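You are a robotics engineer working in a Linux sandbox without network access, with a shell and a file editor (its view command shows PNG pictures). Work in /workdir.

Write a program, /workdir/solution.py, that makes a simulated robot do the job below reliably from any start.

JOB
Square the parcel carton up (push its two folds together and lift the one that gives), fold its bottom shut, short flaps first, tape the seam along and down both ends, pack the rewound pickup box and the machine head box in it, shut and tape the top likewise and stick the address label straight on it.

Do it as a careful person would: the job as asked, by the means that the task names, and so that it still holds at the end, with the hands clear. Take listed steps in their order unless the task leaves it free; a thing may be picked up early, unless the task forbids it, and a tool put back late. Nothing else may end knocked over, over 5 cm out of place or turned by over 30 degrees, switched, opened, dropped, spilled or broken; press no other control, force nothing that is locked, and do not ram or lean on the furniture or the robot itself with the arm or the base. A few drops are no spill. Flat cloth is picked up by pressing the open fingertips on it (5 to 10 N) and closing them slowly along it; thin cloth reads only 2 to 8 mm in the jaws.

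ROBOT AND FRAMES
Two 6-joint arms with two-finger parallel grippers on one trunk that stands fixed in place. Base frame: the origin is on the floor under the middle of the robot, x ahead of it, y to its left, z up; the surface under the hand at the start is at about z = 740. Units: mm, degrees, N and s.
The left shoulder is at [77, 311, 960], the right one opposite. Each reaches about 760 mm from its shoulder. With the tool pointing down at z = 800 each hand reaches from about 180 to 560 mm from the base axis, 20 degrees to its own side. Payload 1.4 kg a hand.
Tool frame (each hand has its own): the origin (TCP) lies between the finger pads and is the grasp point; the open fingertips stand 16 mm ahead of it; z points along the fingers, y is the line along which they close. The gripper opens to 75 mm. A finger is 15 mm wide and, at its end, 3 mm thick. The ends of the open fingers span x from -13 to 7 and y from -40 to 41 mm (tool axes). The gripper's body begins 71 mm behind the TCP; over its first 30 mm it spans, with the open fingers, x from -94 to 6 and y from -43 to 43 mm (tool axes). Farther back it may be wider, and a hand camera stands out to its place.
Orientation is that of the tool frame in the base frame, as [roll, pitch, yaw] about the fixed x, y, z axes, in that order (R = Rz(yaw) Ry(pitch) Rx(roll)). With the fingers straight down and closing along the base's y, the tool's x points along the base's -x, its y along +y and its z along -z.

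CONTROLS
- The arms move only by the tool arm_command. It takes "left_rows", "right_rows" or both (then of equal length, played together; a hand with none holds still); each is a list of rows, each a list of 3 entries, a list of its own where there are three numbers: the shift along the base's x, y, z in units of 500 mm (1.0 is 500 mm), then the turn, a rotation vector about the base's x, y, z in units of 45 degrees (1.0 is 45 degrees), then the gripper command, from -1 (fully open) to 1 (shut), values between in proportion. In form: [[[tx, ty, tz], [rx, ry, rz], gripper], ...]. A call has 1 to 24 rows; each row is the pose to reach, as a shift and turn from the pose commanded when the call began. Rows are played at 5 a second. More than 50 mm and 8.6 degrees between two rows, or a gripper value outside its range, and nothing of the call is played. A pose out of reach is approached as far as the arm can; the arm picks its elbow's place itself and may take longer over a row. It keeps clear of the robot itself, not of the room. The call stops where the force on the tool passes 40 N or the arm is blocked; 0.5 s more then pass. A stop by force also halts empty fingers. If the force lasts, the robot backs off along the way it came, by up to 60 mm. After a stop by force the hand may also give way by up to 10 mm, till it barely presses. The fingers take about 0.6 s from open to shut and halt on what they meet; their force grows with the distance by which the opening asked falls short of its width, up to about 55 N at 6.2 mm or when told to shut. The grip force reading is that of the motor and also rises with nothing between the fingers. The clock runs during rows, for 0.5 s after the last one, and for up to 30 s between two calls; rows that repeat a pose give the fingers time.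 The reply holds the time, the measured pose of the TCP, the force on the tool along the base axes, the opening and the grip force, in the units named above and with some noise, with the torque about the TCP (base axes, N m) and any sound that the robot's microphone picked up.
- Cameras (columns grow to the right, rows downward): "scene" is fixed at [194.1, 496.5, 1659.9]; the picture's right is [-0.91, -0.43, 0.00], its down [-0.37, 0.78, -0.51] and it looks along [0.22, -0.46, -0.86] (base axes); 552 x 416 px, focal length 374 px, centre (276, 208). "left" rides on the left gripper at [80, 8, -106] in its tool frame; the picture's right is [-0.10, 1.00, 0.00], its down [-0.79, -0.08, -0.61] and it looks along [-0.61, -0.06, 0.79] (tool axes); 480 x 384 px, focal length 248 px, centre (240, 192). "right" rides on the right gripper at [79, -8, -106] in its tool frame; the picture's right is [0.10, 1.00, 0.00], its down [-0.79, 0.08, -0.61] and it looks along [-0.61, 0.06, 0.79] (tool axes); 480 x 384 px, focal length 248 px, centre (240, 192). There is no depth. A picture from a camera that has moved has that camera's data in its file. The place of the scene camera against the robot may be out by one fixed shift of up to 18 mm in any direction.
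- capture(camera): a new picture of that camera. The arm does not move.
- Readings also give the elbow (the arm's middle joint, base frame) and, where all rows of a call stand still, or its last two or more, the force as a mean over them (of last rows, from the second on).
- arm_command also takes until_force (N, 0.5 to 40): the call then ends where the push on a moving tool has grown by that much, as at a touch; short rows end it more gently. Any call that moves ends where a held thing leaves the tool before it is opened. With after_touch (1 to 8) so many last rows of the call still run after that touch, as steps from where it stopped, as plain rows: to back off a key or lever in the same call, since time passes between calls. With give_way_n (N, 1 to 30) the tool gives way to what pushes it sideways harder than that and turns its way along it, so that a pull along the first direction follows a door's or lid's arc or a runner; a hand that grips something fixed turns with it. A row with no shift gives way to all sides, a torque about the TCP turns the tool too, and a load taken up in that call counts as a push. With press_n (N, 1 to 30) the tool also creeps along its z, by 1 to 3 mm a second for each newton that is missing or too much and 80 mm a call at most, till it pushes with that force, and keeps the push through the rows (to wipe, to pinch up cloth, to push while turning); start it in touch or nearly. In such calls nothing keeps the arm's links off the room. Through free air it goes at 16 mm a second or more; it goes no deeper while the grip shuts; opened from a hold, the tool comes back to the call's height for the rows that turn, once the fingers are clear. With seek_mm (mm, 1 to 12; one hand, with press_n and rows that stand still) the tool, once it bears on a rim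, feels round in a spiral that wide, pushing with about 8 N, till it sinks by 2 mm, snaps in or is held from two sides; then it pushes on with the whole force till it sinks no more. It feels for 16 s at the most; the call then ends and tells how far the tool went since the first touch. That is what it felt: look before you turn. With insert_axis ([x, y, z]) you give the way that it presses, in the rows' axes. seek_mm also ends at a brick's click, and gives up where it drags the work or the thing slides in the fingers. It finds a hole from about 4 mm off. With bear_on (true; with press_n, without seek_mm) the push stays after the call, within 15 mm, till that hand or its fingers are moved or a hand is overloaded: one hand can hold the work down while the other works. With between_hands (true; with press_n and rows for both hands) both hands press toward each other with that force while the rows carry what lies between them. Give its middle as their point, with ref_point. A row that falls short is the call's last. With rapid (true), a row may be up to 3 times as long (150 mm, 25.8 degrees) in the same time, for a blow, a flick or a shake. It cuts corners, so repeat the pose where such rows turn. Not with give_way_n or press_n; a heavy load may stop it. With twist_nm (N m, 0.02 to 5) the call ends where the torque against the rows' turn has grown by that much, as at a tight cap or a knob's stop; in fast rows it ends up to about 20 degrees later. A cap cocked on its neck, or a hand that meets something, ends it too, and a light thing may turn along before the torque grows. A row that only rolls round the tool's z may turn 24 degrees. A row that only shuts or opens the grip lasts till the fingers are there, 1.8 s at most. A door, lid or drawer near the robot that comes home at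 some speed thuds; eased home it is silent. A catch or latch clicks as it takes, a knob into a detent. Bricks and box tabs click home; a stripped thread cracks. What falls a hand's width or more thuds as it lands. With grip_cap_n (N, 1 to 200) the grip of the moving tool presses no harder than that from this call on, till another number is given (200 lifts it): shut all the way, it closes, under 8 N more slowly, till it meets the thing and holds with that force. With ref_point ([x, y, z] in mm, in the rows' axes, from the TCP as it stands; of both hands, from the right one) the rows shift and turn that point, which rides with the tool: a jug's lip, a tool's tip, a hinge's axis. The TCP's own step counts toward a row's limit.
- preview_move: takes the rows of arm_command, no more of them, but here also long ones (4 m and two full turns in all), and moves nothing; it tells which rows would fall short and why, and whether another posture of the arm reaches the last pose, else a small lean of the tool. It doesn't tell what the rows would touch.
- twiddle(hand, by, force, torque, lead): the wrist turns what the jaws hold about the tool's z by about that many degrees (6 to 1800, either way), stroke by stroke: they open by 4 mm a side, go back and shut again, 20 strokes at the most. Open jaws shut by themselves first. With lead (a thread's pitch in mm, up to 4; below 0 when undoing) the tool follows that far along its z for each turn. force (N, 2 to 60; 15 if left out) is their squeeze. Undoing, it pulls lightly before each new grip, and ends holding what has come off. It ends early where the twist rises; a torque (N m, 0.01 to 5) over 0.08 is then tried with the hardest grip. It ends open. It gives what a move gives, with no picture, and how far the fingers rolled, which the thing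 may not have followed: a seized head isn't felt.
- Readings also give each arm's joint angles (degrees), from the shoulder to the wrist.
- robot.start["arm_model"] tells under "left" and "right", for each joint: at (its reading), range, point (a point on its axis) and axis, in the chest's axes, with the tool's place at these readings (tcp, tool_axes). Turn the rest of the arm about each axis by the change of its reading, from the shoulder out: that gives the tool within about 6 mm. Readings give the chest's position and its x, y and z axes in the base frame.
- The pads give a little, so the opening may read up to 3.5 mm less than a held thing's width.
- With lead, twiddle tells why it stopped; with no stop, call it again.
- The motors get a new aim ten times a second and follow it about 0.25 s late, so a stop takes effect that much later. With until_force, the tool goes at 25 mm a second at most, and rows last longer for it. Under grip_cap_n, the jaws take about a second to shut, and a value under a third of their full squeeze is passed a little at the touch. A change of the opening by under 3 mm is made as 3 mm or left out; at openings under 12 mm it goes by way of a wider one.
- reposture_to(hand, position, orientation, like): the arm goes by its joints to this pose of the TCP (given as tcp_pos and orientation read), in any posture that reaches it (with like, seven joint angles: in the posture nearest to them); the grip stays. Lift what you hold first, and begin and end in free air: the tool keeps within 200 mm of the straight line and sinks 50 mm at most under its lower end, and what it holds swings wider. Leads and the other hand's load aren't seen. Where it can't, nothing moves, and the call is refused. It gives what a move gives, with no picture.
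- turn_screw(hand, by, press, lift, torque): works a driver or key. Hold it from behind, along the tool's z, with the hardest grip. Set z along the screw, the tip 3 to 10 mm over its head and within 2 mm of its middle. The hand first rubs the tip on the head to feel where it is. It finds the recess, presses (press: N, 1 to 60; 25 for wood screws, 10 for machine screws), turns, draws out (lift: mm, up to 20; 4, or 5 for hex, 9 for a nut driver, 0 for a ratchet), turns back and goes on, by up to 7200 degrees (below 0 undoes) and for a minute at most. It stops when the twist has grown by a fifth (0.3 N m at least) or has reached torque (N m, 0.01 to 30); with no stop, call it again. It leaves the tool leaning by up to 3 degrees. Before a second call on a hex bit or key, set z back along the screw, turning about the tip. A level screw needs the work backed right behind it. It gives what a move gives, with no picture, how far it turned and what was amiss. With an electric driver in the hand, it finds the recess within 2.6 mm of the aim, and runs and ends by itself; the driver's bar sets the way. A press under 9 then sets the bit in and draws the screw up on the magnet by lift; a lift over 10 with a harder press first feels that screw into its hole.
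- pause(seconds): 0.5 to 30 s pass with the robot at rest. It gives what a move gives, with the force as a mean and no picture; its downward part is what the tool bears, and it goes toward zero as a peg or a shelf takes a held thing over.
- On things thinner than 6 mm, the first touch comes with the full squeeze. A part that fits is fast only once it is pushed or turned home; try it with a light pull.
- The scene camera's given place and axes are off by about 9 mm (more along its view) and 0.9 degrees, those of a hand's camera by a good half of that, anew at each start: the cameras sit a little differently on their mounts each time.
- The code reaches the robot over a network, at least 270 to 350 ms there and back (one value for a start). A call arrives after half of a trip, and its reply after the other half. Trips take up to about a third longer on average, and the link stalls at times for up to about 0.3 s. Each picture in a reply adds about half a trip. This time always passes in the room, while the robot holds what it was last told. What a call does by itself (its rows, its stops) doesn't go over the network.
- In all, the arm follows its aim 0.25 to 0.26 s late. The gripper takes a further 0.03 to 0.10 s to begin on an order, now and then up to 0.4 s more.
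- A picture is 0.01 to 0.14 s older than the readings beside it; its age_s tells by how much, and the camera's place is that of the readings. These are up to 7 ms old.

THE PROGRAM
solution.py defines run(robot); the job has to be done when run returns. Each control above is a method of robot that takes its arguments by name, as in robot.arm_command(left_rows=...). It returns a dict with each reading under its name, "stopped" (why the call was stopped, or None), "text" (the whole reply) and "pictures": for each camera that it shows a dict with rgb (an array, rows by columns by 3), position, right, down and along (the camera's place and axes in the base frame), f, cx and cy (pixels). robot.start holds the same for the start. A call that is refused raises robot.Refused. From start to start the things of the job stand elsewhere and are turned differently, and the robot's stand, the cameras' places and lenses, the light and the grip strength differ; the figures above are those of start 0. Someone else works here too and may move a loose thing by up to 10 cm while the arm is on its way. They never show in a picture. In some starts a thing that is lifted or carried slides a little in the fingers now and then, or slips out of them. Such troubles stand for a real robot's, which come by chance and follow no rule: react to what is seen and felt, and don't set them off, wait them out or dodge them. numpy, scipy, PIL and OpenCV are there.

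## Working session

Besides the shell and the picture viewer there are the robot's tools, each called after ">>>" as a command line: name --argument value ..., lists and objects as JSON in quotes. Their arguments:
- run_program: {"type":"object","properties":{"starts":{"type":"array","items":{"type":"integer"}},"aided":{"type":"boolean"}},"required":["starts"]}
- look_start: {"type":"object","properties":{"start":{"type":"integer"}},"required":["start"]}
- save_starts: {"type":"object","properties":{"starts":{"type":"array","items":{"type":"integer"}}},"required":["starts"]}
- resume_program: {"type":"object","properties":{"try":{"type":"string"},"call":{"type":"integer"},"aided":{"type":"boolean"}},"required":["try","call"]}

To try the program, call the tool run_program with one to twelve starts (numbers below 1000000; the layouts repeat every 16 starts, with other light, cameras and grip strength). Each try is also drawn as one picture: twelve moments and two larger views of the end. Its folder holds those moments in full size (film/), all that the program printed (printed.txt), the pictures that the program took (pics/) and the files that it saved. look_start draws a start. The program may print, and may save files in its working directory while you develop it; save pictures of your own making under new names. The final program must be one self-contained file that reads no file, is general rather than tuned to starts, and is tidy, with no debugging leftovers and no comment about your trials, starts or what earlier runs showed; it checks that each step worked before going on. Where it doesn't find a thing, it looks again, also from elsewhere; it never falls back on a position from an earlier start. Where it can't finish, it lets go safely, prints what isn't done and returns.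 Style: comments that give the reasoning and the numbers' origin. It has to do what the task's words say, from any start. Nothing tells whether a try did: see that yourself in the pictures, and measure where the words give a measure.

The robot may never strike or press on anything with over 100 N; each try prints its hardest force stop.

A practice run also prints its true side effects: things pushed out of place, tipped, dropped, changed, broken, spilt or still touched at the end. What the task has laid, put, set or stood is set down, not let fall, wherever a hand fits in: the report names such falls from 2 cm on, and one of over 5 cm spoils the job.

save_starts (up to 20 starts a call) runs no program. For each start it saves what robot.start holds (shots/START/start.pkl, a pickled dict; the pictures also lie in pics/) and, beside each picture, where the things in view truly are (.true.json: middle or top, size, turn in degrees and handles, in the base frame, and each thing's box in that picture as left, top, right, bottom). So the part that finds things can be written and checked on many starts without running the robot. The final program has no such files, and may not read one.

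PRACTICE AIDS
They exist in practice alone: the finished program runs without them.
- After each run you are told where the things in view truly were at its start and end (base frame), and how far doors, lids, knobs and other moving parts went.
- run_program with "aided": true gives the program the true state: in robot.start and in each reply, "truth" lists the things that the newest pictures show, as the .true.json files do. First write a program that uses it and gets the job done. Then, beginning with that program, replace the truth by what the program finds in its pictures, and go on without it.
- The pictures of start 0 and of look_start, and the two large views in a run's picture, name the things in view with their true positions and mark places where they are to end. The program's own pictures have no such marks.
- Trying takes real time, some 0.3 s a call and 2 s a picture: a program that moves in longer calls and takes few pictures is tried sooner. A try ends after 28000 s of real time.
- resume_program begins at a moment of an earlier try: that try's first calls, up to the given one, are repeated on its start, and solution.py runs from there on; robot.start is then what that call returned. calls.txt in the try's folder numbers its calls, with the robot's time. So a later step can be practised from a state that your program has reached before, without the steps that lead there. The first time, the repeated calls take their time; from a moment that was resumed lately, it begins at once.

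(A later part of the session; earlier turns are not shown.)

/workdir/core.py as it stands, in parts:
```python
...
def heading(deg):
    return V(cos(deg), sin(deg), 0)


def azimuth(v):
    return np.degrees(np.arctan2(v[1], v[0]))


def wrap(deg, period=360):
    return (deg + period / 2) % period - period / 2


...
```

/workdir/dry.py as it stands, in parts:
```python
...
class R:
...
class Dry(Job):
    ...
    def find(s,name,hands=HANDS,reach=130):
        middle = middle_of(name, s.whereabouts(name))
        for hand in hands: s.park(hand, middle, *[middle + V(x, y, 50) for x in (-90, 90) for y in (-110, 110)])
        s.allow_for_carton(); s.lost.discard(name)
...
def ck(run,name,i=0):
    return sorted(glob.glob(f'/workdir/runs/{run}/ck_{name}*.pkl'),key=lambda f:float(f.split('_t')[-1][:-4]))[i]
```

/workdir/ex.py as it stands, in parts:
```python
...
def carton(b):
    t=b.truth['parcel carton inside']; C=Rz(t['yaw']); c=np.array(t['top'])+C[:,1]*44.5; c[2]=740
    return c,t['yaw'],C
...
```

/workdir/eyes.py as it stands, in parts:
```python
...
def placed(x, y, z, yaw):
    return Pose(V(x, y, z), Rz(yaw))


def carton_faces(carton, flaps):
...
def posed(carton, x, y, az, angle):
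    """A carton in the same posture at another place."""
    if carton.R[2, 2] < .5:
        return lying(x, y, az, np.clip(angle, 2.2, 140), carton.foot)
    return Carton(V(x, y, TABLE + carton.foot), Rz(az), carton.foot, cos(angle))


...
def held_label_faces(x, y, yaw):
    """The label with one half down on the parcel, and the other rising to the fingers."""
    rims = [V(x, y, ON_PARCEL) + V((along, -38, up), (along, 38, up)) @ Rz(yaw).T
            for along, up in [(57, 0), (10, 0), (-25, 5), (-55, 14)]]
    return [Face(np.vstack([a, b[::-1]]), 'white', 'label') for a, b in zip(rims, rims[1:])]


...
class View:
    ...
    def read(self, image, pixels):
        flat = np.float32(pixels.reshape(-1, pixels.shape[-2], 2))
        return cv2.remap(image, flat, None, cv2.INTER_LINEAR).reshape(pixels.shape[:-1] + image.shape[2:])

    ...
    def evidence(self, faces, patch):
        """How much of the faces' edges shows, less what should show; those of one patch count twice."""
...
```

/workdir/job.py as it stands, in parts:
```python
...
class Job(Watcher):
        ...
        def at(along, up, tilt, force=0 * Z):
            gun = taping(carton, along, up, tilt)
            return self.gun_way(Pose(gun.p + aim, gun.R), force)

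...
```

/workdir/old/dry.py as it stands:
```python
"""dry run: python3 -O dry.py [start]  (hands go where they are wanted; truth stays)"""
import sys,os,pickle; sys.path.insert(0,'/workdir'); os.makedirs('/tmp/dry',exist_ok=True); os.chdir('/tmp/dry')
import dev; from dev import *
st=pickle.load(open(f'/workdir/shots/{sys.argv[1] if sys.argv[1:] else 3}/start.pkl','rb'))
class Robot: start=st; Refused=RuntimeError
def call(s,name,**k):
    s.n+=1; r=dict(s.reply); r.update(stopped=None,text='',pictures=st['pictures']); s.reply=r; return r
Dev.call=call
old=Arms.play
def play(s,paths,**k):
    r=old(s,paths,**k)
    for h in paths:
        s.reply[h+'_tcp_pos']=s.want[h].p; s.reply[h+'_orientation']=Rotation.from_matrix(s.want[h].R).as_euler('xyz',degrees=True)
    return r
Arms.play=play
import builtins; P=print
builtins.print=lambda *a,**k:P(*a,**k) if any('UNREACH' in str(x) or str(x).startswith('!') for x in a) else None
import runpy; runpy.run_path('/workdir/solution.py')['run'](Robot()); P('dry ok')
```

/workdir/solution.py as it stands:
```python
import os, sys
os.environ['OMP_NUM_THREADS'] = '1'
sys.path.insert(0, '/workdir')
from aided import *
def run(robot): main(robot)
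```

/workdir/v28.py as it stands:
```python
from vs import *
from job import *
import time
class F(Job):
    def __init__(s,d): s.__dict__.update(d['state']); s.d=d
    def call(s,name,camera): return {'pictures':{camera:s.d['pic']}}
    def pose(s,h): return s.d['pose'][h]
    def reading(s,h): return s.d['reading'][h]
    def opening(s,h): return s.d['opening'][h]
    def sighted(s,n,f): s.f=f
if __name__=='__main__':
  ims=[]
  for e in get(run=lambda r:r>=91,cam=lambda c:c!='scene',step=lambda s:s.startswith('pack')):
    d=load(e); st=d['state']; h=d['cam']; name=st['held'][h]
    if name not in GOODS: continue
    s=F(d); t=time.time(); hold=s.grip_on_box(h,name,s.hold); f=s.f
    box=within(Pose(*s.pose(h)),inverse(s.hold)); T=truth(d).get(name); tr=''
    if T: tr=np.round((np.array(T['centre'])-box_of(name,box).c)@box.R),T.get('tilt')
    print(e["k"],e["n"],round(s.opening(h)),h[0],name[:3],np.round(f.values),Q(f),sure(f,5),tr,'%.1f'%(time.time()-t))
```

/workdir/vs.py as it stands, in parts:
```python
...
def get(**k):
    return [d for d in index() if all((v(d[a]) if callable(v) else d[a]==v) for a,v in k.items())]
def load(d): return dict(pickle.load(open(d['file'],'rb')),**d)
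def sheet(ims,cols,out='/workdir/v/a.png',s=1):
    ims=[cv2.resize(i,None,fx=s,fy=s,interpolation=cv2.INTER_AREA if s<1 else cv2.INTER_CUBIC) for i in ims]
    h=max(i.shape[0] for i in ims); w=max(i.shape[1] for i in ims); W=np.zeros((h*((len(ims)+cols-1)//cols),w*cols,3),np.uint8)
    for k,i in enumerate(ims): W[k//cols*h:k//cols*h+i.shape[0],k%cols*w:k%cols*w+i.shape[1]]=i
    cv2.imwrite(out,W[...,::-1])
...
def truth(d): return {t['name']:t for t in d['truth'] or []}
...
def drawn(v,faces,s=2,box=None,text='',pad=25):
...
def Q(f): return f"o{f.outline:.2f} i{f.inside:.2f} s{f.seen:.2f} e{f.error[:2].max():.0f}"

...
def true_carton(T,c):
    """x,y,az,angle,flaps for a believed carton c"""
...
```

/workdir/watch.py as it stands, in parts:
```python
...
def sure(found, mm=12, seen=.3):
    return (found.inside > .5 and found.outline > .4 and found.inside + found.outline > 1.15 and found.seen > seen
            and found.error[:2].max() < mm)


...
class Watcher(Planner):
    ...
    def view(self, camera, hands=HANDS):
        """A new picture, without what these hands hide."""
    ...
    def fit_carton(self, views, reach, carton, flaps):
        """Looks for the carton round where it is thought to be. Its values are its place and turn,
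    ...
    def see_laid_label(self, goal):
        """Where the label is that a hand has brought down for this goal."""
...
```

```bash
cd /workdir; cat eyes.py
```

```text
from things import *


# ---------------------------------------------------------------- seeing

# Ranges of log(red / green), log(blue / green) and log brightness. Each is taken against
# the table's green, which cancels the light and the camera's colour cast.
COLOURS = {'table': ((-.3, .075), (-.13, .13), (-1.5, .6)),
           'card': ((.22, .66), (-.6, -.03), (-3, 1.2)),
           'orange': ((.42, 1.1), (-3, -.3), (-3, 1.2)),
           'rim': ((.27, 1.1), (-3, .03), (-3, 1.2)),
           'red': ((.68, 2), (-.25, .22), (-1.2, 1.2)),
           'purple': ((.27, 1.3), (.17, .9), (-3, 1.2)),
           'white': ((-.1, .28), (-.02, .4), (.2, 2)),
           'paper': ((.05, .3), (-.02, .4), (-1.2, 2)),
           'black': ((.04, .3), (.06, .5), (-4, -.15)),
           'board': ((.06, .6), (-.6, .06), (-1.2, .8))}
SOFTNESS = V(.015, .02, .06)

# A convex flat piece of a thing. Faces of one patch show no edge between them.
Face = namedtuple('Face', 'corners colour patch')
Fit = namedtuple('Fit', 'values error outline inside seen score views')


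def prism(pose, outline, low, high, colour, patch):
    """Top and sides of an upright prism."""
    top, foot = (pose.p + np.c_[outline, np.full(len(outline), z)] @ pose.R.T for z in (high, low))
    sides = [np.array([top[i - 1], top[i], foot[i], foot[i - 1]]) for i in range(len(top) * (high > low))]
    return [Face(corners, colour, patch) for corners in [top] + sides]


def oblong(x0, x1, y0, y1):
    return np.array([(x0, y0), (x1, y0), (x1, y1), (x0, y1)], float)


def disc(x, y, radius):
    return np.array([(x + radius * cos(a), y + radius * sin(a)) for a in range(0, 360, 24)]) * 1.0


def placed(x, y, z, yaw):
    return Pose(V(x, y, z), Rz(yaw))


def carton_faces(carton, flaps):
    # The folds take up a little of the walls.
    shear = X, V(.983 * carton.skew, np.sqrt(1 - carton.skew ** 2), 0), Z
    panels = {}
    for (side, n), bent in zip(SIDES.items(), flaps):
        middle, along = n * HALF, cross(Z, n)
        wall, flap = (along * (abs(along) @ HALF + more) for more in (0, -4.75))
        panels[side + ' wall'] = middle + np.outer((-1, 1, 1, -1), wall) + np.outer((-1, -1, 1, 1), Z * HALF[2])
        for end, angle in (1, bent), (-1, 0):
            if end > 0 or carton.foot == ON_FLAPS:
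                hinge = middle + Z * end * (HALF[2] + (CARD - 8 * abs(n[0])) * max(sin(angle), 0) / 2)
                edge = hinge + (Z * end * cos(angle) - n * sin(angle)) * (FLAP - 2 * abs(n[0]))
                panels[side + ' foot' * (end < 0)] = np.array([hinge - flap, hinge + flap, edge + flap, edge - flap])
    if carton.foot == ON_BOTTOM:
        panels['bottom'] = np.c_[oblong(-1, 1, -1, 1) * HALF[:2], np.full(4, -ON_BOTTOM)]
    axes = shear @ carton.R.T
    return [Face(carton.c + corners @ axes, 'card', name) for name, corners in panels.items()]


def lying(x, y, az, angle, foot):
    """The carton on its near wall, its side walls at this angle."""
    return Carton(V(x, y, TABLE + CARD + HALF[1] * sin(angle)), exp(heading(az) * -90) @ Rz(az), foot, cos(angle))


def posed(carton, x, y, az, angle):
    """A carton in the same posture at another place."""
    if carton.R[2, 2] < .5:
        return lying(x, y, az, np.clip(angle, 2.2, 140), carton.foot)
    return Carton(V(x, y, TABLE + carton.foot), Rz(az), carton.foot, cos(angle))


def flat_faces(x, y, yaw, angle=2.2):
    return carton_faces(lying(x, y, yaw + 180, angle, ON_FLAPS), (0, 0, 0, 0))


def gun_faces(x, y, yaw):
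    gun = placed(x, y, TABLE + 29, yaw)
    return (prism(gun, disc(-106, 60, 54.8), -25, 23, 'orange', 'roll') + prism(gun, disc(-106, 60, 37.5), 24.5, 24.5, 'red', 'hub')
            + prism(gun, oblong(-295, -175, 23.5, 45.5), -16, 14, 'red', 'handle'))


def box_faces(name, top, tag='white'):
    (length, width, height), colour = GOODS[name], 'purple' if 'pickup' in name else 'rim'
    outline = oblong(-1, 1, -1, 1) * (length, width) / 2
    return (prism(top, outline, -height, 0, colour, name)
            + prism(top, outline - np.sign(outline) * 5, .3, .3, tag, name + ' tag'))


def lying_box_faces(name, z, x, y, yaw):
    return box_faces(name, placed(x, y, z, yaw))


def label_faces(z, x, y, yaw):
    return prism(placed(x, y, z, yaw), oblong(-57, 57, -38, 38), 0, 0, 'white', 'label')


def held_label_faces(x, y, yaw):
    """The label with one half down on the parcel, and the other rising to the fingers."""
    rims = [V(x, y, ON_PARCEL) + V((along, -38, up), (along, 38, up)) @ Rz(yaw).T
            for along, up in [(57, 0), (10, 0), (-25, 5), (-55, 14)]]
    return [Face(np.vstack([a, b[::-1]]), 'white', 'label') for a, b in zip(rims, rims[1:])]


def feeder_faces(x, y, yaw):
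    return (prism(placed(x, y, TABLE + 87, yaw), oblong(-33, 85, -60, 60), -75, -1, 'black', 'feeder')
            + label_faces(TABLE + 87, x, y, yaw))


def board_faces(x, y, yaw):
    return prism(placed(x, y, TABLE, yaw), oblong(-160, 160, -100, 100), 0, 12, 'board', 'board')


def table_faces(edge):
    """A strip along the table's near edge."""
    return [Face(np.c_[oblong(edge, edge + 40, y, y + 100), np.full(4, TABLE)], 'table', 'table') for y in range(-600, 300, 100)]


def leaflet_faces(x, y, yaw):
    return [Face(V(x, y, TABLE + 3) + np.array([(-96, -211, 0), (-96, 211, 0), (56, 211, 262), (56, -211, 262)]) @ Rz(yaw).T, 'white', 'leaflet')]


class View:
    """A picture, and where its camera is: as told, but for a fix (mm, degrees) with a covariance, its doubt."""

    hand = None

    def __init__(self, picture, fix, doubt, green=None):
        axes = np.array([picture[axis] for axis in ('right', 'down', 'along')], float).T
        self.told, self.f = Pose(V(*picture['position']), axes), picture['f']
        self.usual, self.trust, self.doubt = fix, np.linalg.inv(doubt), doubt  # the first two stay as they were beforehand
        self.correct(fix)
        self.coarse = 2 if self.f < 300 else 1  # from near by, what the models leave out covers more pixels
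        self.centre = V(picture['cx'], picture['cy']) - .5
        self.rgb = np.sqrt(picture['rgb'].astype(np.float32))
        logs = np.log(cv2.GaussianBlur(picture['rgb'].astype(np.float32), (0, 0), .7) + 4)
        r, g, b = np.moveaxis(logs, -1, 0)
        table = (2 * g - r - b > .2) & (g > r) & (g > np.log(50))
        self.green = np.median(logs[table], 0) if green is None or table.mean() > .08 else green
        r, g, b = np.moveaxis(logs - self.green, -1, 0)
        self.tones, self.maps = np.dstack([r - g, b - g, (r + g + b) / 3]), {}
        self.open, self.glare = np.ones(r.shape, np.float32), np.float32(picture['rgb'][..., 0] > 245)

    def correct(self, fix):
        self.fix, self.camera = fix, Pose(self.told.p + fix[:3], exp(fix[3:]) @ self.told.R)

    def like(self, colour):
        """How surely each pixel has this colour, from 0 to 1."""
        if colour not in self.maps:
            low, high = np.float32(COLOURS[colour]).T
            within_ = (np.minimum(self.tones - low, high - self.tones) / np.float32(SOFTNESS)).min(-1)
            # Where red is overexposed, a colour pales.
            paled = self.tones[..., 0] > low[0] / 2 if colour in ('red', 'orange') else colour in ('rim', 'purple')
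            self.maps[colour] = np.maximum((1 + np.tanh(within_ / 2)) / 2, self.glare * .7 * paled)
        return self.maps[colour]

    def project(self, points):
        local = (points - self.camera.p) @ self.camera.R
        return self.centre + self.f * local[..., :2] / np.maximum(local[..., 2:], 5)

    def shows(self, faces):
        """Leaves out the faces that lie beside the picture or reach behind the camera."""
        pixels = [self.project(face.corners) for face in faces]
        return [face for face, at in zip(faces, pixels) if (at.max(0) > -20).all() and (at.min(0) < 2 * self.centre + 20).all()
                and ((face.corners - self.camera.p) @ self.camera.R[:, 2]).min() > 15]

    def rays(self, pixels):
        return np.concatenate([(pixels - self.centre) / self.f, np.ones_like(pixels[..., :1])], -1) @ self.camera.R.T

    def onto(self, points, z):
        """Where the lines of sight through these points meet a level."""
        rays = points - self.camera.p
        return self.camera.p + rays * (z - self.camera.p[2]) / np.minimum(rays[..., 2:], -1e-3)

    def read(self, image, pixels):
        flat = np.float32(pixels.reshape(-1, pixels.shape[-2], 2))
        return cv2.remap(image, flat, None, cv2.INTER_LINEAR).reshape(pixels.shape[:-1] + image.shape[2:])

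    def hide(self, points, margin=2):
        """Leaves out what lies behind the hull of these points."""
        points = points[(points - self.camera.p) @ self.camera.R[:, 2] > 5]
        if len(points):
            hull = cv2.convexHull(np.int32(np.clip(self.project(points), -3000, 3000)))
            cv2.fillConvexPoly(self.open, hull, 0)
            cv2.polylines(self.open, [hull], True, 0, 2 * margin)

    def hit(self, faces, pixels):
        """The number of the face that shows at each pixel, or -1."""
        rays, found, nearest = self.rays(pixels), np.full(len(pixels), -1), np.zeros(len(pixels))
        for k, face in enumerate(faces):
            corners = face.corners - self.camera.p
            following = np.roll(corners, -1, 0)
            planes = corners[:, [1, 2, 0]] * following[:, [2, 0, 1]] - corners[:, [2, 0, 1]] * following[:, [1, 2, 0]]
            normal = planes.sum(0)
            away = normal @ corners[0]
            nearness = rays @ normal / (away + 1e-9)
            shows = (nearness > nearest) & (rays @ planes.T * away > 0).all(1)
            found[shows], nearest[shows] = k, nearness[shows]
        return found

    def search(self, model, guesses, z, middle, reach):
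        """Slides each guess, whose first two values are x and y, over the picture as seen from above
        at this height. Returns them with their best x and y, the best one first."""
        step, drawings = 3, []
        for guess in guesses:
            faces = sorted(model(*middle[:2], *guess), key=lambda face: face.corners[:, 2].mean())
            drawings.append([(np.clip(self.onto(face.corners, z)[:, :2] - middle[:2], -600, 600), face.colour) for face in faces])
        every = np.vstack([corners for drawing in drawings for corners, _ in drawing])
        low, size, spare = every.min(0) - 15, np.int32((np.ptp(every, axis=0) + 30) / step), int(reach / step)
        xs, ys = (middle[i] + low[i] + step * np.arange(-spare, size[i] + spare) for i in (0, 1))
        pixels = self.project(np.dstack([*np.meshgrid(xs, ys), np.full((len(ys), len(xs)), z)]))
        colours = sorted({colour for _, colour in drawings[0]})
        seen = self.read(self.open, pixels)
        maps = cv2.merge([(self.read(self.like(colour), pixels) - .3) * seen for colour in colours])
        found = []
        for guess, drawing in zip(guesses, drawings):
            shape = np.zeros((size[1], size[0], len(colours)), np.float32)
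            for corners, colour in drawing:
                cv2.fillConvexPoly(shape, np.int32((corners - low) / step * 16), [float(colour == c) for c in colours], shift=4)
            # Round the thing its colours must end.
            rim = cv2.dilate(shape.max(-1), np.ones((7, 7))) - shape.max(-1)
            _, score, _, at = cv2.minMaxLoc(cv2.matchTemplate(maps, shape - .5 * rim[..., None], cv2.TM_CCORR))
            found.append((score, V(*middle[:2] + step * (np.array(at) - spare), *guess)))
        return [values for _, values in sorted(found, key=lambda pair: -pair[0])]

    def align(self, faces, reach=42):
        """Turns the camera so that the faces come to lie on their colours."""
        faces, step = self.shows(faces), 3
        size = np.int32(2 * self.centre / step) + 1
        pixels = np.dstack(np.meshgrid(*[(np.arange(n + 2 * reach // step) - reach // step) * float(step) for n in size]))
        hit = self.hit(faces, pixels.reshape(-1, 2)).reshape(pixels.shape[:2])
        colours, score = np.array([face.colour for face in faces] + ['']), 0
        for colour in set(colours) - {'', 'table'}:
            seen = ((self.like(colour) - .4) * self.open)[::step, ::step][:size[1], :size[0]]
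            score = score + cv2.matchTemplate(np.float32(colours[hit] == colour), np.ascontiguousarray(seen), cv2.TM_CCORR)
        if np.ndim(score):
            shifts = np.dstack(np.meshgrid(*[np.arange(n) * step - reach for n in score.shape[::-1]]))
            x, y = shifts.reshape(-1, 2)[np.argmax(score - (shifts ** 2).sum(-1) / 60)]
            self.correct(self.fix + np.r_[0, 0, 0, self.camera.R @ np.degrees(V(-y, x, 0) / self.f) * .8])

    def edges(self, faces, reach):
        """Looks across the visible edges for where they are in the picture. Returns, for points on
        them: weights on the corners, normals, offsets, sureness, whether colours part there, and patches."""
        corners = self.project(np.vstack([face.corners for face in faces]))
        counts = np.array([len(face.corners) for face in faces])
        owner, starts = np.repeat(np.arange(len(faces)), counts), np.cumsum(counts) - counts
        following = starts[owner] + (np.arange(len(owner)) + 1 - starts[owner]) % counts[owner]
        along = corners[following] - corners
        lengths = np.linalg.norm(along, axis=1) + 1e-6
        parts = np.clip(np.round(lengths / 8), 1, 24).astype(int)
        edge = np.repeat(np.arange(len(owner)), parts)
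        share = (np.arange(len(edge)) - (np.cumsum(parts) - parts)[edge] + .5) / parts[edge]
        points, tangents = corners[edge] + along[edge] * share[:, None], (along / lengths[:, None])[edge]
        normals = tangents[:, ::-1] * (1, -1)
        middles = np.add.reduceat(corners, starts) / counts[:, None]
        normals *= np.sign(((points - middles[owner[edge]]) * normals).sum(1))[:, None]
        inner, outer = self.hit(faces, np.vstack([points - normals * .2, points + normals * 1.2])).reshape(2, -1)
        colours, patches = (np.array([face[i] for face in faces] + ['']) for i in (1, 2))
        keep = ((inner == owner[edge]) & (colours[inner] != '') & (patches[inner] != patches[outer]) & (lengths[edge] > 3)
                & (self.read(self.open, points[None])[0] > .99))
        # An edge that lies on another face is left to the face in front, whose own edge it is.
        edge, share, points, tangents, normals, inner, outer = (a[keep] for a in (edge, share, points, tangents, normals, inner, outer))
        if not len(edge):
            return None
        offsets = np.arange(-reach - 3, reach + 3.1, .5)
        spread = np.minimum(lengths / parts, 8)[edge, None, None, None] * V(-.37, -.12, .12, .37)[:, None, None]
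        pixels = points[:, None, None] + normals[:, None, None] * offsets[:, None] + tangents[:, None, None] * spread

        def sides(profile, near, far):
            n = len(offsets) - 12
            return [np.mean([profile[:, 6 + sign * k:6 + sign * k + n] for k in range(near, far + 1)], 0) for sign in (-1, 1)]

        contrast = np.linalg.norm(np.subtract(*sides(self.read(self.rgb, pixels).mean(1), 1, 3)), axis=-1)
        own = np.zeros(pixels.shape[::2])
        for colour in set(colours[inner]):
            own[colours[inner] == colour] = self.read(self.like(colour), pixels[colours[inner] == colour]).mean(1)
        (inside, outside), parting = sides(own, 2, 5), colours[inner] != colours[outer]
        sure = np.where(parting[:, None], inside * (1 - .85 * outside), np.minimum(inside, outside))
        sure *= contrast / (contrast + 1.5) * np.minimum(*sides(self.read(self.open, pixels).min(1), 1, 4))
        offsets = offsets[6:-6]
        best = np.argmax(sure * np.exp(-(offsets / reach) ** 2 / 2), 1)[:, None]
        around = np.clip(best + np.arange(-3, 4), 0, len(offsets) - 1)
        peak = np.take_along_axis(contrast, around, 1) ** 4 + 1e-9
        weights = np.zeros((len(edge), len(owner)))
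        weights[np.arange(len(edge)), edge], weights[np.arange(len(edge)), following[edge]] = 1 - share, share
        offsets = (offsets[around] * peak).sum(1) / peak.sum(1)
        return weights, normals, offsets, np.take_along_axis(sure, best, 1)[:, 0], parting, patches[inner]

    def evidence(self, faces, patch):
        """How much of the faces' edges shows, less what should show; those of one patch count twice."""
        faces = self.shows(faces)
        found = faces and self.edges(faces, 2 * self.coarse)
        if not found:
            return 0
        _, _, offsets, sure, _, patches = found
        return (sure * np.exp(-(offsets / self.coarse / 2) ** 2) - .28) @ (1 + (patches == patch)) / self.coarse

    def judge(self, faces, scenery=()):
        """Of the faces' area (mm2): what has their colour, what is in sight, all of it; and a score that
        grows with each part that they explain, by its colour and by being as bright as its face."""
        faces = [face for face in faces if ((face.corners - self.camera.p) @ self.camera.R[:, 2]).min() > 15]
        if not faces:
            return np.zeros(4)
        points = np.vstack([face.corners for face in faces])
        low, high = (np.clip(end(self.project(points), 0), -200, 750) for end in (np.min, np.max))
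        step = max(1, np.sqrt(np.prod(high - low) / 6000))
        pixels = np.dstack(np.meshgrid(*[np.arange(a, b + step, step) for a, b in zip(low, high)]))
        hit = self.hit(faces + self.shows(scenery), pixels.reshape(-1, 2)).reshape(pixels.shape[:2])
        seen, bright = self.read(self.open, pixels) > .99, self.read(self.tones, pixels)[..., 2]
        likes = {colour: self.read(self.like(colour), pixels) for colour in {face.colour for face in faces}}
        right = uneven = 0
        for k, face in enumerate(faces):
            mine = seen & (hit == k)
            if mine.any():
                right += likes[face.colour][mine].sum()
                uneven += (np.minimum(abs(bright[mine] - np.median(bright[mine])), .5) * likes[face.colour][mine]).sum()
        whole = (hit >= 0) & (hit < len(faces))
        shown, size = (seen & whole).sum(), step * np.linalg.norm(points.mean(0) - self.camera.p) / self.f
        return V(right, shown, whole.sum(), 2 * right - shown - 1.5 * uneven) * size ** 2


def fit(views, model, start, spread, usual=None, scenery=(), reaches=(7, 5, 4, 3, 2, 2), trust=1):
    """Moves a model's values, and the cameras, till the edges lie on those in the pictures. The values
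    may stray from the usual ones by about their spread. The scenery stays where it is."""
    def corners(faces):
        return np.vstack([face.corners for face in faces])

    values, usual, n = np.array(start, float), np.array(start if usual is None else usual, float), len(start)
    # The card's thickness and a picture's blur widen every outline alike: that is a camera's seventh value.
    prior = block_diag(*np.power(spread, -2.0), *[block_diag(view.trust, (.3 * view.coarse) ** -2) for view in views])
    outline, error = 0, np.array(spread, float)
    for reach in reaches:
        own, rows = model(*values), []
        nudged = [model(*values + e * .2) for e in np.eye(n)]
        for k, view in enumerate(views):
            shown = {id(face) for face in view.shows(own)}
            mine, rest = [i for i, face in enumerate(own) if id(face) in shown], view.shows(scenery)
            faces = [own[i] for i in mine] + rest
            found = view.edges(faces, reach * view.coarse) if faces else None
            if found is None:
                continue
            weights, normals, offsets, sure, parting, _ = found
            points, now = corners(faces), view.project(corners(faces))
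            moved = ([corners([other[i] for i in mine] + rest) for other in nudged] + [points - e * .2 for e in np.eye(3)]
                     + [view.camera.p + (points - view.camera.p) @ exp(e * .2) for e in np.eye(3)])
            J = np.zeros((len(offsets), len(prior)))
            J[:, np.r_[:n, n + 7 * k:n + 7 * k + 7]] = np.c_[
                np.array([((weights @ (view.project(P) - now)) * normals).sum(1) * 5 for P in moved]).T, parting]
            counts = parting & (weights[:, :sum(len(own[i].corners) for i in mine)].sum(1) > .5)
            rows.append((J / view.coarse, offsets / view.coarse, sure, counts))
        if not rows:
            break
        J, offsets, sure, counts = (np.concatenate(column) for column in zip(*rows))
        back, change = np.concatenate([usual - values, *[np.r_[view.usual - view.fix, 0] for view in views]]), 0 * prior[0]
        for scale in np.geomspace(reach, reach / 4, 5):
            weight = trust * sure ** 2 / (1 + ((offsets - J @ change) / scale) ** 2) ** 2
            doubt = np.linalg.inv(J.T * weight @ J + prior)
            change = doubt @ (J.T * weight @ offsets + prior @ back)
        values += change[:n]
        for view, k in zip(views, range(n, len(change), 7)):
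            view.correct(view.fix + change[k:k + 6])
            view.doubt = doubt[k:k + 6, k:k + 6]
        outline = ((sure > .2) & (abs(offsets - J @ change) < 1.2))[counts].sum() / max(counts.sum(), 8)
        error = np.sqrt(np.diag(doubt))[:n]
    right, shown, whole, score = np.sum([view.judge(model(*values), scenery) for view in views], 0)
    return Fit(values, error, outline, right / max(shown, 1), shown / max(whole, 1), score, views)


def seek(views, model, guesses, z, middle, reach, spread, scenery=()):
    """The best fit of a thing that lies within reach of a point, from where each view suggests it."""
    found = []
    for view in views:
        first = view.search(model, guesses, z, middle, reach)[0]
        for start in view.search(model, guesses, z, first, 30)[:3 if len(views) < 2 else 2]:
            trial = [copy.copy(other) for other in views]
            for other in trial:
                if other.coarse > 1:
                    other.align([*model(*start), *scenery])
            found.append(fit(trial, model, start, spread, None, scenery, (11, 7, 5, 4, 3, 2, 2)))
    return max(found, key=merit)


def merit(found):
    return found.score * (1 + found.outline * np.sign(found.score))


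def corners_of(box):
    return box.c + np.array(grid(*[(-.5, .5)] * 3)) * box.size @ box.R.T


def hide_arm(view, hand, p, R, opening, own=False):
    """The hand's own camera sees between its fingers, and nothing of the arm."""
    points = hand_points(hand, opening)[0]
    fingers = points[points[:, 2] > -71]
    for part in *(fingers[fingers[:, 1] * side >= 0] for side in (-1, 1)), np.array(grid((-94, 12), (-60, 60), (-66, -100))):
        view.hide(p + part @ R.T, 12 if own else 5)
    if not own:
        for box in arm_boxes(hand, p, R, opening)[4:6]:
            view.hide(corners_of(box), 5)
        links = ik(hand, p, R)[2]
        ball = np.array([v for v in grid(*[(-1, 0, 1)] * 3) if any(v)])
        for a, b in (BASE[hand], links[0]), (links[0], links[3]), (links[3], links[4]), (links[4], links[5]):
            view.hide(np.vstack([end + 48 * ball / np.linalg.norm(ball, axis=1)[:, None] for end in (a, b)]), 3)
```

```bash
cd /workdir; cat > v36.py <<'E'
"""flap evidence curves in the scene pictures of find()"""
from v28 import *
out=[]
for e in get(run=lambda r:r>=91,cam='scene',tag='view'):
    if not e['step'].startswith(('stand_up','flare','fold_short','pack','bring_to','regroup')): continue
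    d=load(e); st=d['state']; c=st['carton']
    if c is None or c.R[2,2]<.5 or min(st['flaps'].values())>80 or any(st['held'].values()) or not d['truth']: continue
    if min(d['pose'][h][0][2] for h in HANDS)<955 or min(np.linalg.norm((d['pose'][h][0]-c.c)[:2]) for h in HANDS)<170: continue
    try: t=true_carton(truth(d),c)
    except Exception: continue
    if np.linalg.norm(t[:2]-c.c[:2])>100: continue
    s=F(d); flaps=[s.flaps[k] for k in SIDES]; v=s.view('scene')
    model=lambda x,y,az,angle,*fl: carton_faces(posed(c,x,y,az,angle),fl)
    f=s.fit_carton([v],45,c,flaps)
    if not sure(f,5): continue
    angles=np.arange(-72,93,4); E=[]
    for k,side in enumerate(SIDES,4):
        E.append([f.views[0].evidence(model(*np.where(np.arange(8)==k,a,f.values)),side) for a in [f.values[k],*angles]])
    out.append(dict(k=e['k'],run=e['run'],n=e['n'],step=e['step'],prior=np.array(flaps),fit=f.values[4:],true=t[4:],E=np.array(E)))
pickle.dump(out,open('v/flaps.pkl','wb')); print(len(out))
E
export OMP_NUM_THREADS=1; time python v36.py
```

```text
Traceback (most recent call last):
  File "/workdir/v36.py", line 11, in <module>
    if np.linalg.norm(t[:2]-c.c[:2])>100: continue
                      ~^^^^
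TypeError: 'NoneType' object is not subscriptable

real	0m5.218s
user	0m5.058s
sys	0m0.129s
```

```bash
cd /workdir; sed -i 's/if np.linalg.norm(t\[:2\]/if t is None or np.linalg.norm(t[:2]/' v36.py; export OMP_NUM_THREADS=1; time python v36.py; cat > v37.py <<'E'
import pickle,numpy as np
np.set_printoptions(precision=0,suppress=True,linewidth=200)
D=pickle.load(open('v/flaps.pkl','rb')); A=np.arange(-72,93,4)
ok=[d for d in D if np.isfinite(d['true']).all()]; print(len(ok))
for scale,cap in (25,1),(12,2),(8,3),(6,4),(5,6),(4,8),(3,12):
    bad=0; tot=0; miss=0; n2=0; small=0
    for d in ok:
        for k in range(4):
            a=np.r_[d['fit'][k],A]; pick=lambda p:a[np.argmax(d['E'][k]-np.minimum(abs(a-p)/scale,cap))]
            err=abs(pick(d['prior'][k])-d['true'][k]); tot+=1; bad+=err>15; small+=7<err<=15
            if k<2:
                wrong=65 if d['true'][k]<30 else 0; n2+=1
                a2=A; miss+=abs(A[np.argmax(d['E'][k][1:]-np.minimum(abs(A-wrong)/scale,cap))]-d['true'][k])>20
    print(scale,cap,'bad',bad,'small',small,'of',tot,'| wrong prior kept',miss,'of',n2)
for d in ok:
    for k in range(4):
        a=np.r_[d['fit'][k],A]; m=d['E'][k]-np.minimum(abs(a-d['prior'][k])/25,1); p=a[m.argmax()]
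        if abs(p-d['true'][k])>7 or abs(d['prior'][k]-d['true'][k])>14: print(d['k'],d['n'],d['step'],'LRNF'[k],'prior %.0f fit %.0f pick %.0f true %.0f  E fit %.1f pick %.1f true %.1f'%(d['prior'][k],d['fit'][k],p,d['true'][k],d['E'][k][0],d['E'][k][m.argmax()],d['E'][k][1:][abs(A-d['true'][k])<4].max()))
E
python v37.py
```

```text
212
192
25 1 bad 16 small 22 of 768 | wrong prior kept 15 of 384
12 2 bad 10 small 24 of 768 | wrong prior kept 17 of 384
8 3 bad 11 small 23 of 768 | wrong prior kept 18 of 384
6 4 bad 10 small 22 of 768 | wrong prior kept 23 of 384
5 6 bad 10 small 22 of 768 | wrong prior kept 33 of 384
4 8 bad 10 small 22 of 768 | wrong prior kept 47 of 384
3 12 bad 10 small 20 of 768 | wrong prior kept 113 of 384
46 160 fold_short left1 N prior 1 fit 6 pick 6 true -1  E fit 44.5 pick 44.5 true 41.1
101 142 fold_short left1 L prior 65 fit 64 pick 64 true 72  E fit 38.6 pick 38.6 true 38.4
101 156 fold_short right1 L prior 64 fit 63 pick 28 true 64  E fit 32.4 pick 33.9 true 32.5
101 170 fold_short left1 L prior 65 fit 65 pick 68 true 79  E fit 49.0 pick 49.4 true 46.8
101 373 pack machine2 F prior 16 fit 26 pick 26 true 1  E fit 27.4 pick 27.4 true 25.1
101 424 regroup2 F prior 26 fit 28 pick 0 true 1  E fit 30.2 pick 32.2 true 32.2
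102 158 fold_short right1 L prior 77 fit 75 pick 72 true 63  E fit 65.2 pick 65.5 true 56.2
105 317 stand_up2 L prior 0 fit 3 pick 20 true 1  E fit 34.6 pick 36.0 true 34.7
105 343 pack machine2 L prior 18 fit 18 pick 18 true 1  E fit 36.6 pick 36.6 true 35.3
105 434 regroup2 L prior 18 fit 18 pick 18 true 1  E fit 30.6 pick 30.6 true 29.5
105 460 pack rewound2 L prior 18 fit 17 pick 17 true 1  E fit 15.0 pick 15.0 true 14.1
105 460 pack rewound2 N prior -0 fit 0 pick -8 true -0  E fit 13.3 pick 22.5 true 13.4
108 415 fold_short right1 L prior 76 fit 78 pick 80 true 72  E fit 57.1 pick 57.3 true 53.3
108 627 pack machine2 R prior 90 fit 90 pick 0 true 0  E fit 24.6 pick 47.7 true 47.7
108 653 pack rewound2 L prior 2 fit -0 pick 56 true 1  E fit 53.3 pick 54.7 true 53.3
108 674 regroup2 L prior 59 fit 63 pick 48 true 1  E fit 38.8 pick 44.0 true 44.4
108 688 bring_to_spot2 L prior 50 fit 50 pick -4 true 1  E fit 37.6 pick 47.7 true 45.8
108 704 flare far2 N prior 7 fit 10 pick -8 true 1  E fit 35.8 pick 51.9 true 46.6
111 335 stand_up2 L prior 0 fit 0 pick 20 true -0  E fit 37.9 pick 41.7 true 37.9
111 359 regroup2 L prior 22 fit 22 pick 20 true -0  E fit 40.8 pick 41.1 true 37.3
111 364 regroup2 L prior 22 fit 22 pick 20 true -0  E fit 40.7 pick 40.7 true 37.1
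96 166 fold_short right1 L prior 65 fit 64 pick 48 true 71  E fit 28.7 pick 30.8 true 28.5
97 149 fold_short left1 L prior 65 fit 64 pick 64 true 72  E fit 47.0 pick 47.1 true 45.0
97 163 fold_short right1 L prior 63 fit 62 pick 62 true 72  E fit 56.5 pick 56.5 true 54.1
98 171 fold_short left1 L prior 65 fit 68 pick 80 true 72  E fit 40.5 pick 46.3 true 43.2
113 120 stand_up1 F prior -0 fit 8 pick 8 true 1  E fit 38.0 pick 38.0 true 36.9
113 165 fold_short right1 L prior 65 fit 65 pick 32 true 71  E fit 46.7 pick 49.0 true 46.5
113 179 fold_short left1 L prior 65 fit 65 pick 65 true 78  E fit 50.3 pick 50.3 true 48.3
114 155 fold_short left1 L prior 65 fit 65 pick 32 true 71  E fit 36.5 pick 38.5 true 36.5
114 172 flare near1 L prior 33 fit 33 pick 33 true 71  E fit 41.2 pick 41.2 true 36.0
114 185 fold_short left1 L prior 65 fit 65 pick 32 true 76  E fit 38.7 pick 40.3 true 38.9
114 493 pack rewound2 N prior 15 fit 15 pick 15 true 3  E fit 32.6 pick 32.6 true 28.8
114 509 flare far2 N prior 14 fit 16 pick 16 true 3  E fit 39.4 pick 39.4 true 34.8
117 121 stand_up1 L prior 0 fit 1 pick 8 true 0  E fit 45.4 pick 50.3 true 45.1
117 153 bring_to_spot1 L prior 3 fit 1 pick 8 true 0  E fit 25.1 pick 25.7 true 23.8
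117 171 flare near1 L prior 10 fit 10 pick 10 true 0  E fit 31.4 pick 31.4 true 25.5
119 119 flare far1 L prior 3 fit 3 pick 8 true 1  E fit 25.8 pick 26.6 true 25.6
123 166 fold_short right1 L prior 76 fit 76 pick 76 true 67  E fit 38.5 pick 38.5 true 35.5
123 450 fold_short right2 L prior 76 fit 76 pick 80 true 69  E fit 50.2 pick 50.5 true 50.0
124 170 fold_short left1 L prior 65 fit 63 pick 60 true 70  E fit 53.5 pick 53.6 true 52.1
124 185 fold_short right1 L prior 60 fit 59 pick 60 true 70  E fit 56.6 pick 56.7 true 54.8
real	2m2.545s
user	2m1.848s
sys	0m1.160s
```

```bash
cd /workdir; grep -H "askew" runs/09*/log.txt | cut -c6-140 | sed 's/log.txt: *see//'; for d in runs/092* runs/091*; do python - "$d" <<'E'
import sys,glob,pickle
d=sys.argv[1]; L=open(d+'/log.txt').read()
if 'DONE' in L:
    fs=sorted(glob.glob(d+'/ck_*label*'))
    print(d,'done',L.count('TROUBLE'))
E
done
```

```text
094_start118/ #683 laid 1v [339 -172 -66] err[-38 -63 -15] z[845.0, 865.0] askew -1 o0.00 i0.00 s0.00 e40
094_start118/ #700 label 1v [433 -79 -78] err[58 28 -27] z[845.0, 845.0] askew -1 o0.88 i0.97 s0.14 e39
094_start118/ #704 label 2v [374 -105 -51] err[-1 2 -0] z[845.0, 845.0] askew -1 o0.84 i0.99 s0.61
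094_start118/ #725 label 1v [436 -59 -80] err[61 48 -29] z[845.0, 845.0] askew -1 o0.75 i0.97 s0.14 e39
094_start118/ #729 label 2v [375 -106 -51] err[-0 1 -0] z[845.0, 845.0] askew -1 o0.84 i0.99 s0.61
094_start119/ #544 laid 1v [439 -36 -52] err[68 68 -0] z[845.0, 865.0] askew 0 o0.00 i0.53 s0.67 e31
094_start119/ #560 label 1v [368 -103 -52] err[-1 -1 0] z[845.0, 845.0] askew 0 o1.00 i1.00 s1.00
094_start119/ #576 label 1v [368 -103 -52] err[-1 -1 0] z[845.0, 845.0] askew 0 o1.00 i0.99 s1.00
094_start123/ #588 laid 1v [355 -153 -50] err[-32 -37 -8] z[845.0, 870.0] askew 8 o0.00 i0.00 s0.00 e40
094_start123/ #604 label 1v [374 -110 -44] err[-10 3 0] z[845.0, 846.0] askew 6 o1.00 i1.00 s1.00
094_start123/ #620 label 1v [374 -110 -44] err[-10 3 0] z[845.0, 845.0] askew 6 o1.00 i1.00 s1.00
runs/092_start106 done 1
runs/092_start109 done 0
```

```bash
cd /workdir; cat > v38.py <<'E'
from v28 import *
np.set_printoptions(precision=1,suppress=True)
ims=[]
for k,n in ('094_start118',683),('094_start119',544),('094_start123',588):
    d=pickle.load(open(f'runs/{k}/rec/{n:04d}.pkl','rb')); s=F(d); s.carries=dict.fromkeys(HANDS); L=truth(d)['address label']
    h=min(HANDS,key=lambda h:np.linalg.norm(s.pose(h)[0]-s.carton.top(0,0))); yaw=azimuth(s.carton.R[:,0])
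    yaw+=180*(heading(yaw)@(np.array(L['centre'])-s.pose(h)[0])<0)
    goal=placed(*L['centre'][:2],ON_PARCEL,yaw); r=s.see_laid_label(goal); print(k,h,s.f.values-V(*L['centre'][:2],yaw),'true askew',wrap(L['yaw']-yaw,90),Q(s.f),r is goal)
    v=s.f.views[0]; v.pic=d['pic']['rgb']; ims.append(drawn(v,[held_label_faces(*s.f.values)],4,'auto',k,50))
sheet(ims,3)
E
export OMP_NUM_THREADS=1; python v38.py
```

```text
094_start118 left [  -3.6    4.2 -361.4] true askew -0.7214710069312673 o0.85 i0.91 s0.61 e1 False
094_start119 left [  -3.     0.5 -359.1] true askew 0.2721017698796686 o0.94 i0.98 s0.85 e1 False
094_start123 left [ -11.8    4.5 -351.5] true askew 8.342153276670103 o1.00 i0.99 s0.83 e2 False
```

View /workdir/v/a.png

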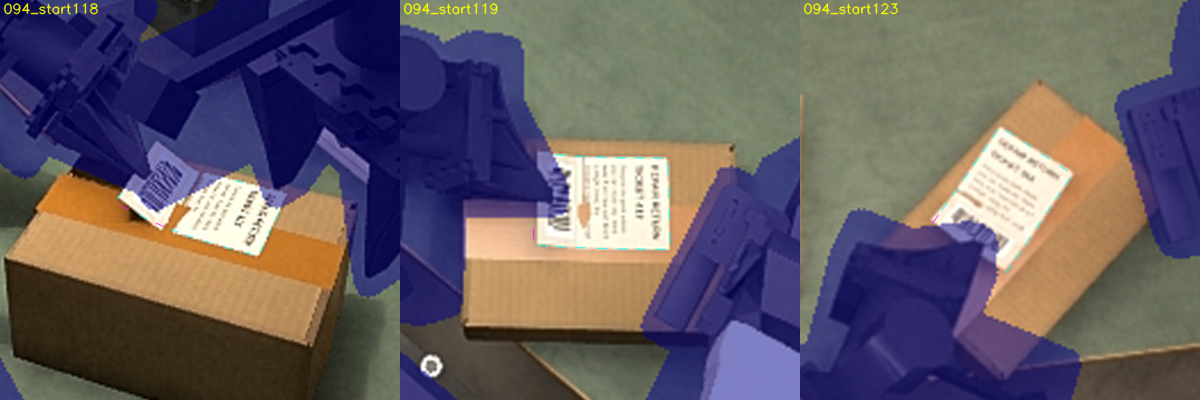

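```bash
cd /workdir; cat > d6.py <<'E'
from dry import *
for f in sorted(glob.glob('runs/09[124]*/ck_roll_over2*')):
    run=f.split('/')[1]
    try: a=pickle.load(open(ck(run,'swing2',-1),'rb'))['carton']
    except Exception: continue
    b=pickle.load(open(f,'rb'))['carton']; p=a.at(-105,0,0)+heading(98)*105
    print(run[4:],a.c[:2],round(azimuth(a.R[:,0])),'->',b.c[:2],round(azimuth(b.R[:,0])),'over',(b.c-p)[:2],end=' | ')
E
export OMP_NUM_THREADS=1; python d6.py; echo; grep -h -E " folded (left|right)" runs/09[24]*/log.txt | sed 's/.*folded \([a-z]\)[a-z]*.*r:e\(\[[^]]*\]\).*|\(.*\) in.*/\1 \2 \3/' | awk '{s=$1; printf "%s %s %s %s", $1,$2,$3,$4; for(i=5;i<=NF;i++) if(substr($i,1,1)==s && $i!~/W/) printf " %s",$i; printf "; "}' | cut -c1-2500
```

```text
start100 [ 354. -111.] 126 -> [406. -79.] 104 over [ 5. 13.] | start101 [ 366. -124.] 127 -> [422. -87.] 104 over [ 7. 17.] | start102 [ 350. -120.] 128 -> [411. -88.] 104 over [10. 11.] | start102 [ 350. -120.] 128 -> [399. -80.] 101 over [-1. 18.] | start104 [ 455. -130.] 137 -> [523. -77.] 107 over [ 6. 20.] | start105 [ 443. -126.] 137 -> [505. -87.] 100 over [-0.  6.] | start106 [ 361. -126.] 130 -> [415. -84.] 105 over [ 1. 18.] | start108 [ 381. -240.] 111 -> [ 377. -242.] 109 over [-26.  -8.] | start109 [ 448. -117.] 136 -> [516. -67.] 106 over [ 7. 19.] | start111 [ 381. -126.] 132 -> [442. -84.] 105 over [ 6. 17.] | start111 [ 381. -126.] 132 -> [424. -71.] 100 over [-11.  30.] | start96 [ 386. -136.] 127 -> [ 437. -101.] 105 over [ 3. 16.] | start97 [ 377. -263.] 127 -> [ 426. -228.] 105 over [ 0. 14.] | start98 [ 367. -161.] 130 -> [ 423. -127.] 104 over [ 3. 11.] | start113 [ 362. -243.] 118 -> [ 398. -220.] 103 over [ 1. 11.] | start115 [ 337. -117.] 123 -> [386. -87.] 103 over [ 6. 13.] | start117 [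 385. -112.] 126 -> [439. -79.] 103 over [ 6. 14.] | start118 [ 357. -126.] 130 -> [422. -80.] 106 over [12. 22.] | start119 [ 357. -118.] 127 -> [403. -76.] 103 over [-2. 22.] | start120 [ 454. -120.] 136 -> [518. -70.] 107 over [ 3. 19.] | start123 [ 363. -119.] 132 -> [414. -67.] 104 over [-4. 26.] | start124 [ 364. -268.] 125 -> [ 409. -236.] 104 over [-1. 14.] | start127 [ 405. -107.] 132 -> [470. -48.] 100 over [ 9. 33.] | 
l [-2 1 -0] lB=132; r [-0 -2 3] rB=131; l [-3 -1 -2] lB=90 lT=127; r [-2 -5 1] rB=90 rT=127; l [-5 -1 -2] lB=134; r [-3 -3 -1] rB=131; l [-4 -4 -3] lB=142; l [-2 -3 -5] lB=135; r [-2 -2 -3] rB=131; l [-2 -0 -3] lB=134; r [4 -6 6] rB=127; l [-5 1 -3] lB=90 lT=129; r [-0 -5 1] rB=90 rT=126; l [-3 3 6] lB=131; r [3 -6 5] rB=128; l [-5 1 -3] lB=90 lT=131; r [-1 -5 1] rB=90 rT=125; l [-3 -2 -2] lB=134; r [0 -4 4] rB=131; l [-4 -0 -2] lB=90 lT=132; r [-2 -6 -1] rB=90 rT=128; l [-5 1 -0] lB=133; r [-3 -3 -0] rB=130; l [-5 2 -1] lB=90 lT=128; r [-4 -3 -1] rB=90 rT=125; l [-4 2 -0] lB=134; r [-0 -2 2] rB=131; l [-4 0 -3] lB=90 lT=130; r [-2 -3 -0] rB=90 rT=125; l [-3 -3 -4] lB=134; r [-2 -0 -4] rB=132; l [-2 -1 -2] lB=133; r [-2 -2 -1] rB=130; l [-5 -3 -4] lB=138; l [-6 1 -1] lB=135; r [-2 -2 2] rB=132; l [-7 4 1] lB=90 lT=129; r [-5 -2 -0] rB=90 rT=126; l [-5 1 1] lB=133; r [1 -7 6] rB=133; l [-6 0 -1] lB=133; r [-2 -3 2] rB=130; l [-4 -3 -2] lB=142; l [-3 -1 -2] lB=132; l [-3 -5 -4] lB=135; l [-5 -5 -7] lB=134; r [-4 -3 -1] rB=129; l [-4 -3 -3] lB=90 lT=128; l [-5 -4 -5] lB=90 lT=129; l [-5 -4 -6] lB=90 lT=130; l [-4 -4 -6] lB=90 lT=130; l [-4 -5 -5] lB=90 lT=129; l [-1 -1 1] lB=134; r [-2 0 1] rB=134; l [1 -1 -2] lB=131; r [-1 -0 -1] rB=131; l [-5 -3 -4] lB=136; r [-3 -2 -2] rB=136; l [-5 -2 -2] lB=90 lT=131; r [-1 -3 1] rB=90 rT=128; l [-1 -3 -4] lB=132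; r [-2 -1 0] rB=131; l [-2 -2 -4] lB=90 lT=129; r [-2 -4 -2] rB=90 rT=128; l [-2 -1 -3] lB=135; r [0 -1 1] rB=135; l [-2 -2 -3] lB=90 lT=129; r [1 -3 0] rB=90 rT=129; l [1 0 -10] lB=138; r [9 -4 6] rB=132; l [-5 -4 -6] lB=136; r [-3 -2 -1] rB=130; l [-6 -3 -2] lB=90 lT=130; r [-4 -3 -1] rB=90 rT=125; l [-4 -1 -2] lB=130; r [-4 -1 -2] rB=130; l [-5 0 -1] lB=90 lT=128; l [-5 -1 -2] lB=90 lT=126; r [-5 -2 -1] rB=90 rT=124; l [-3 0 -1] lB=133; r [-0 -2 1] rB=132; l [-2 -4 -5] lB=136; r [-4 -2 -3] rB=130; l [3 6 5] lB=90 lT=123; r [6 4 6] rB=90 rT=120; 
```

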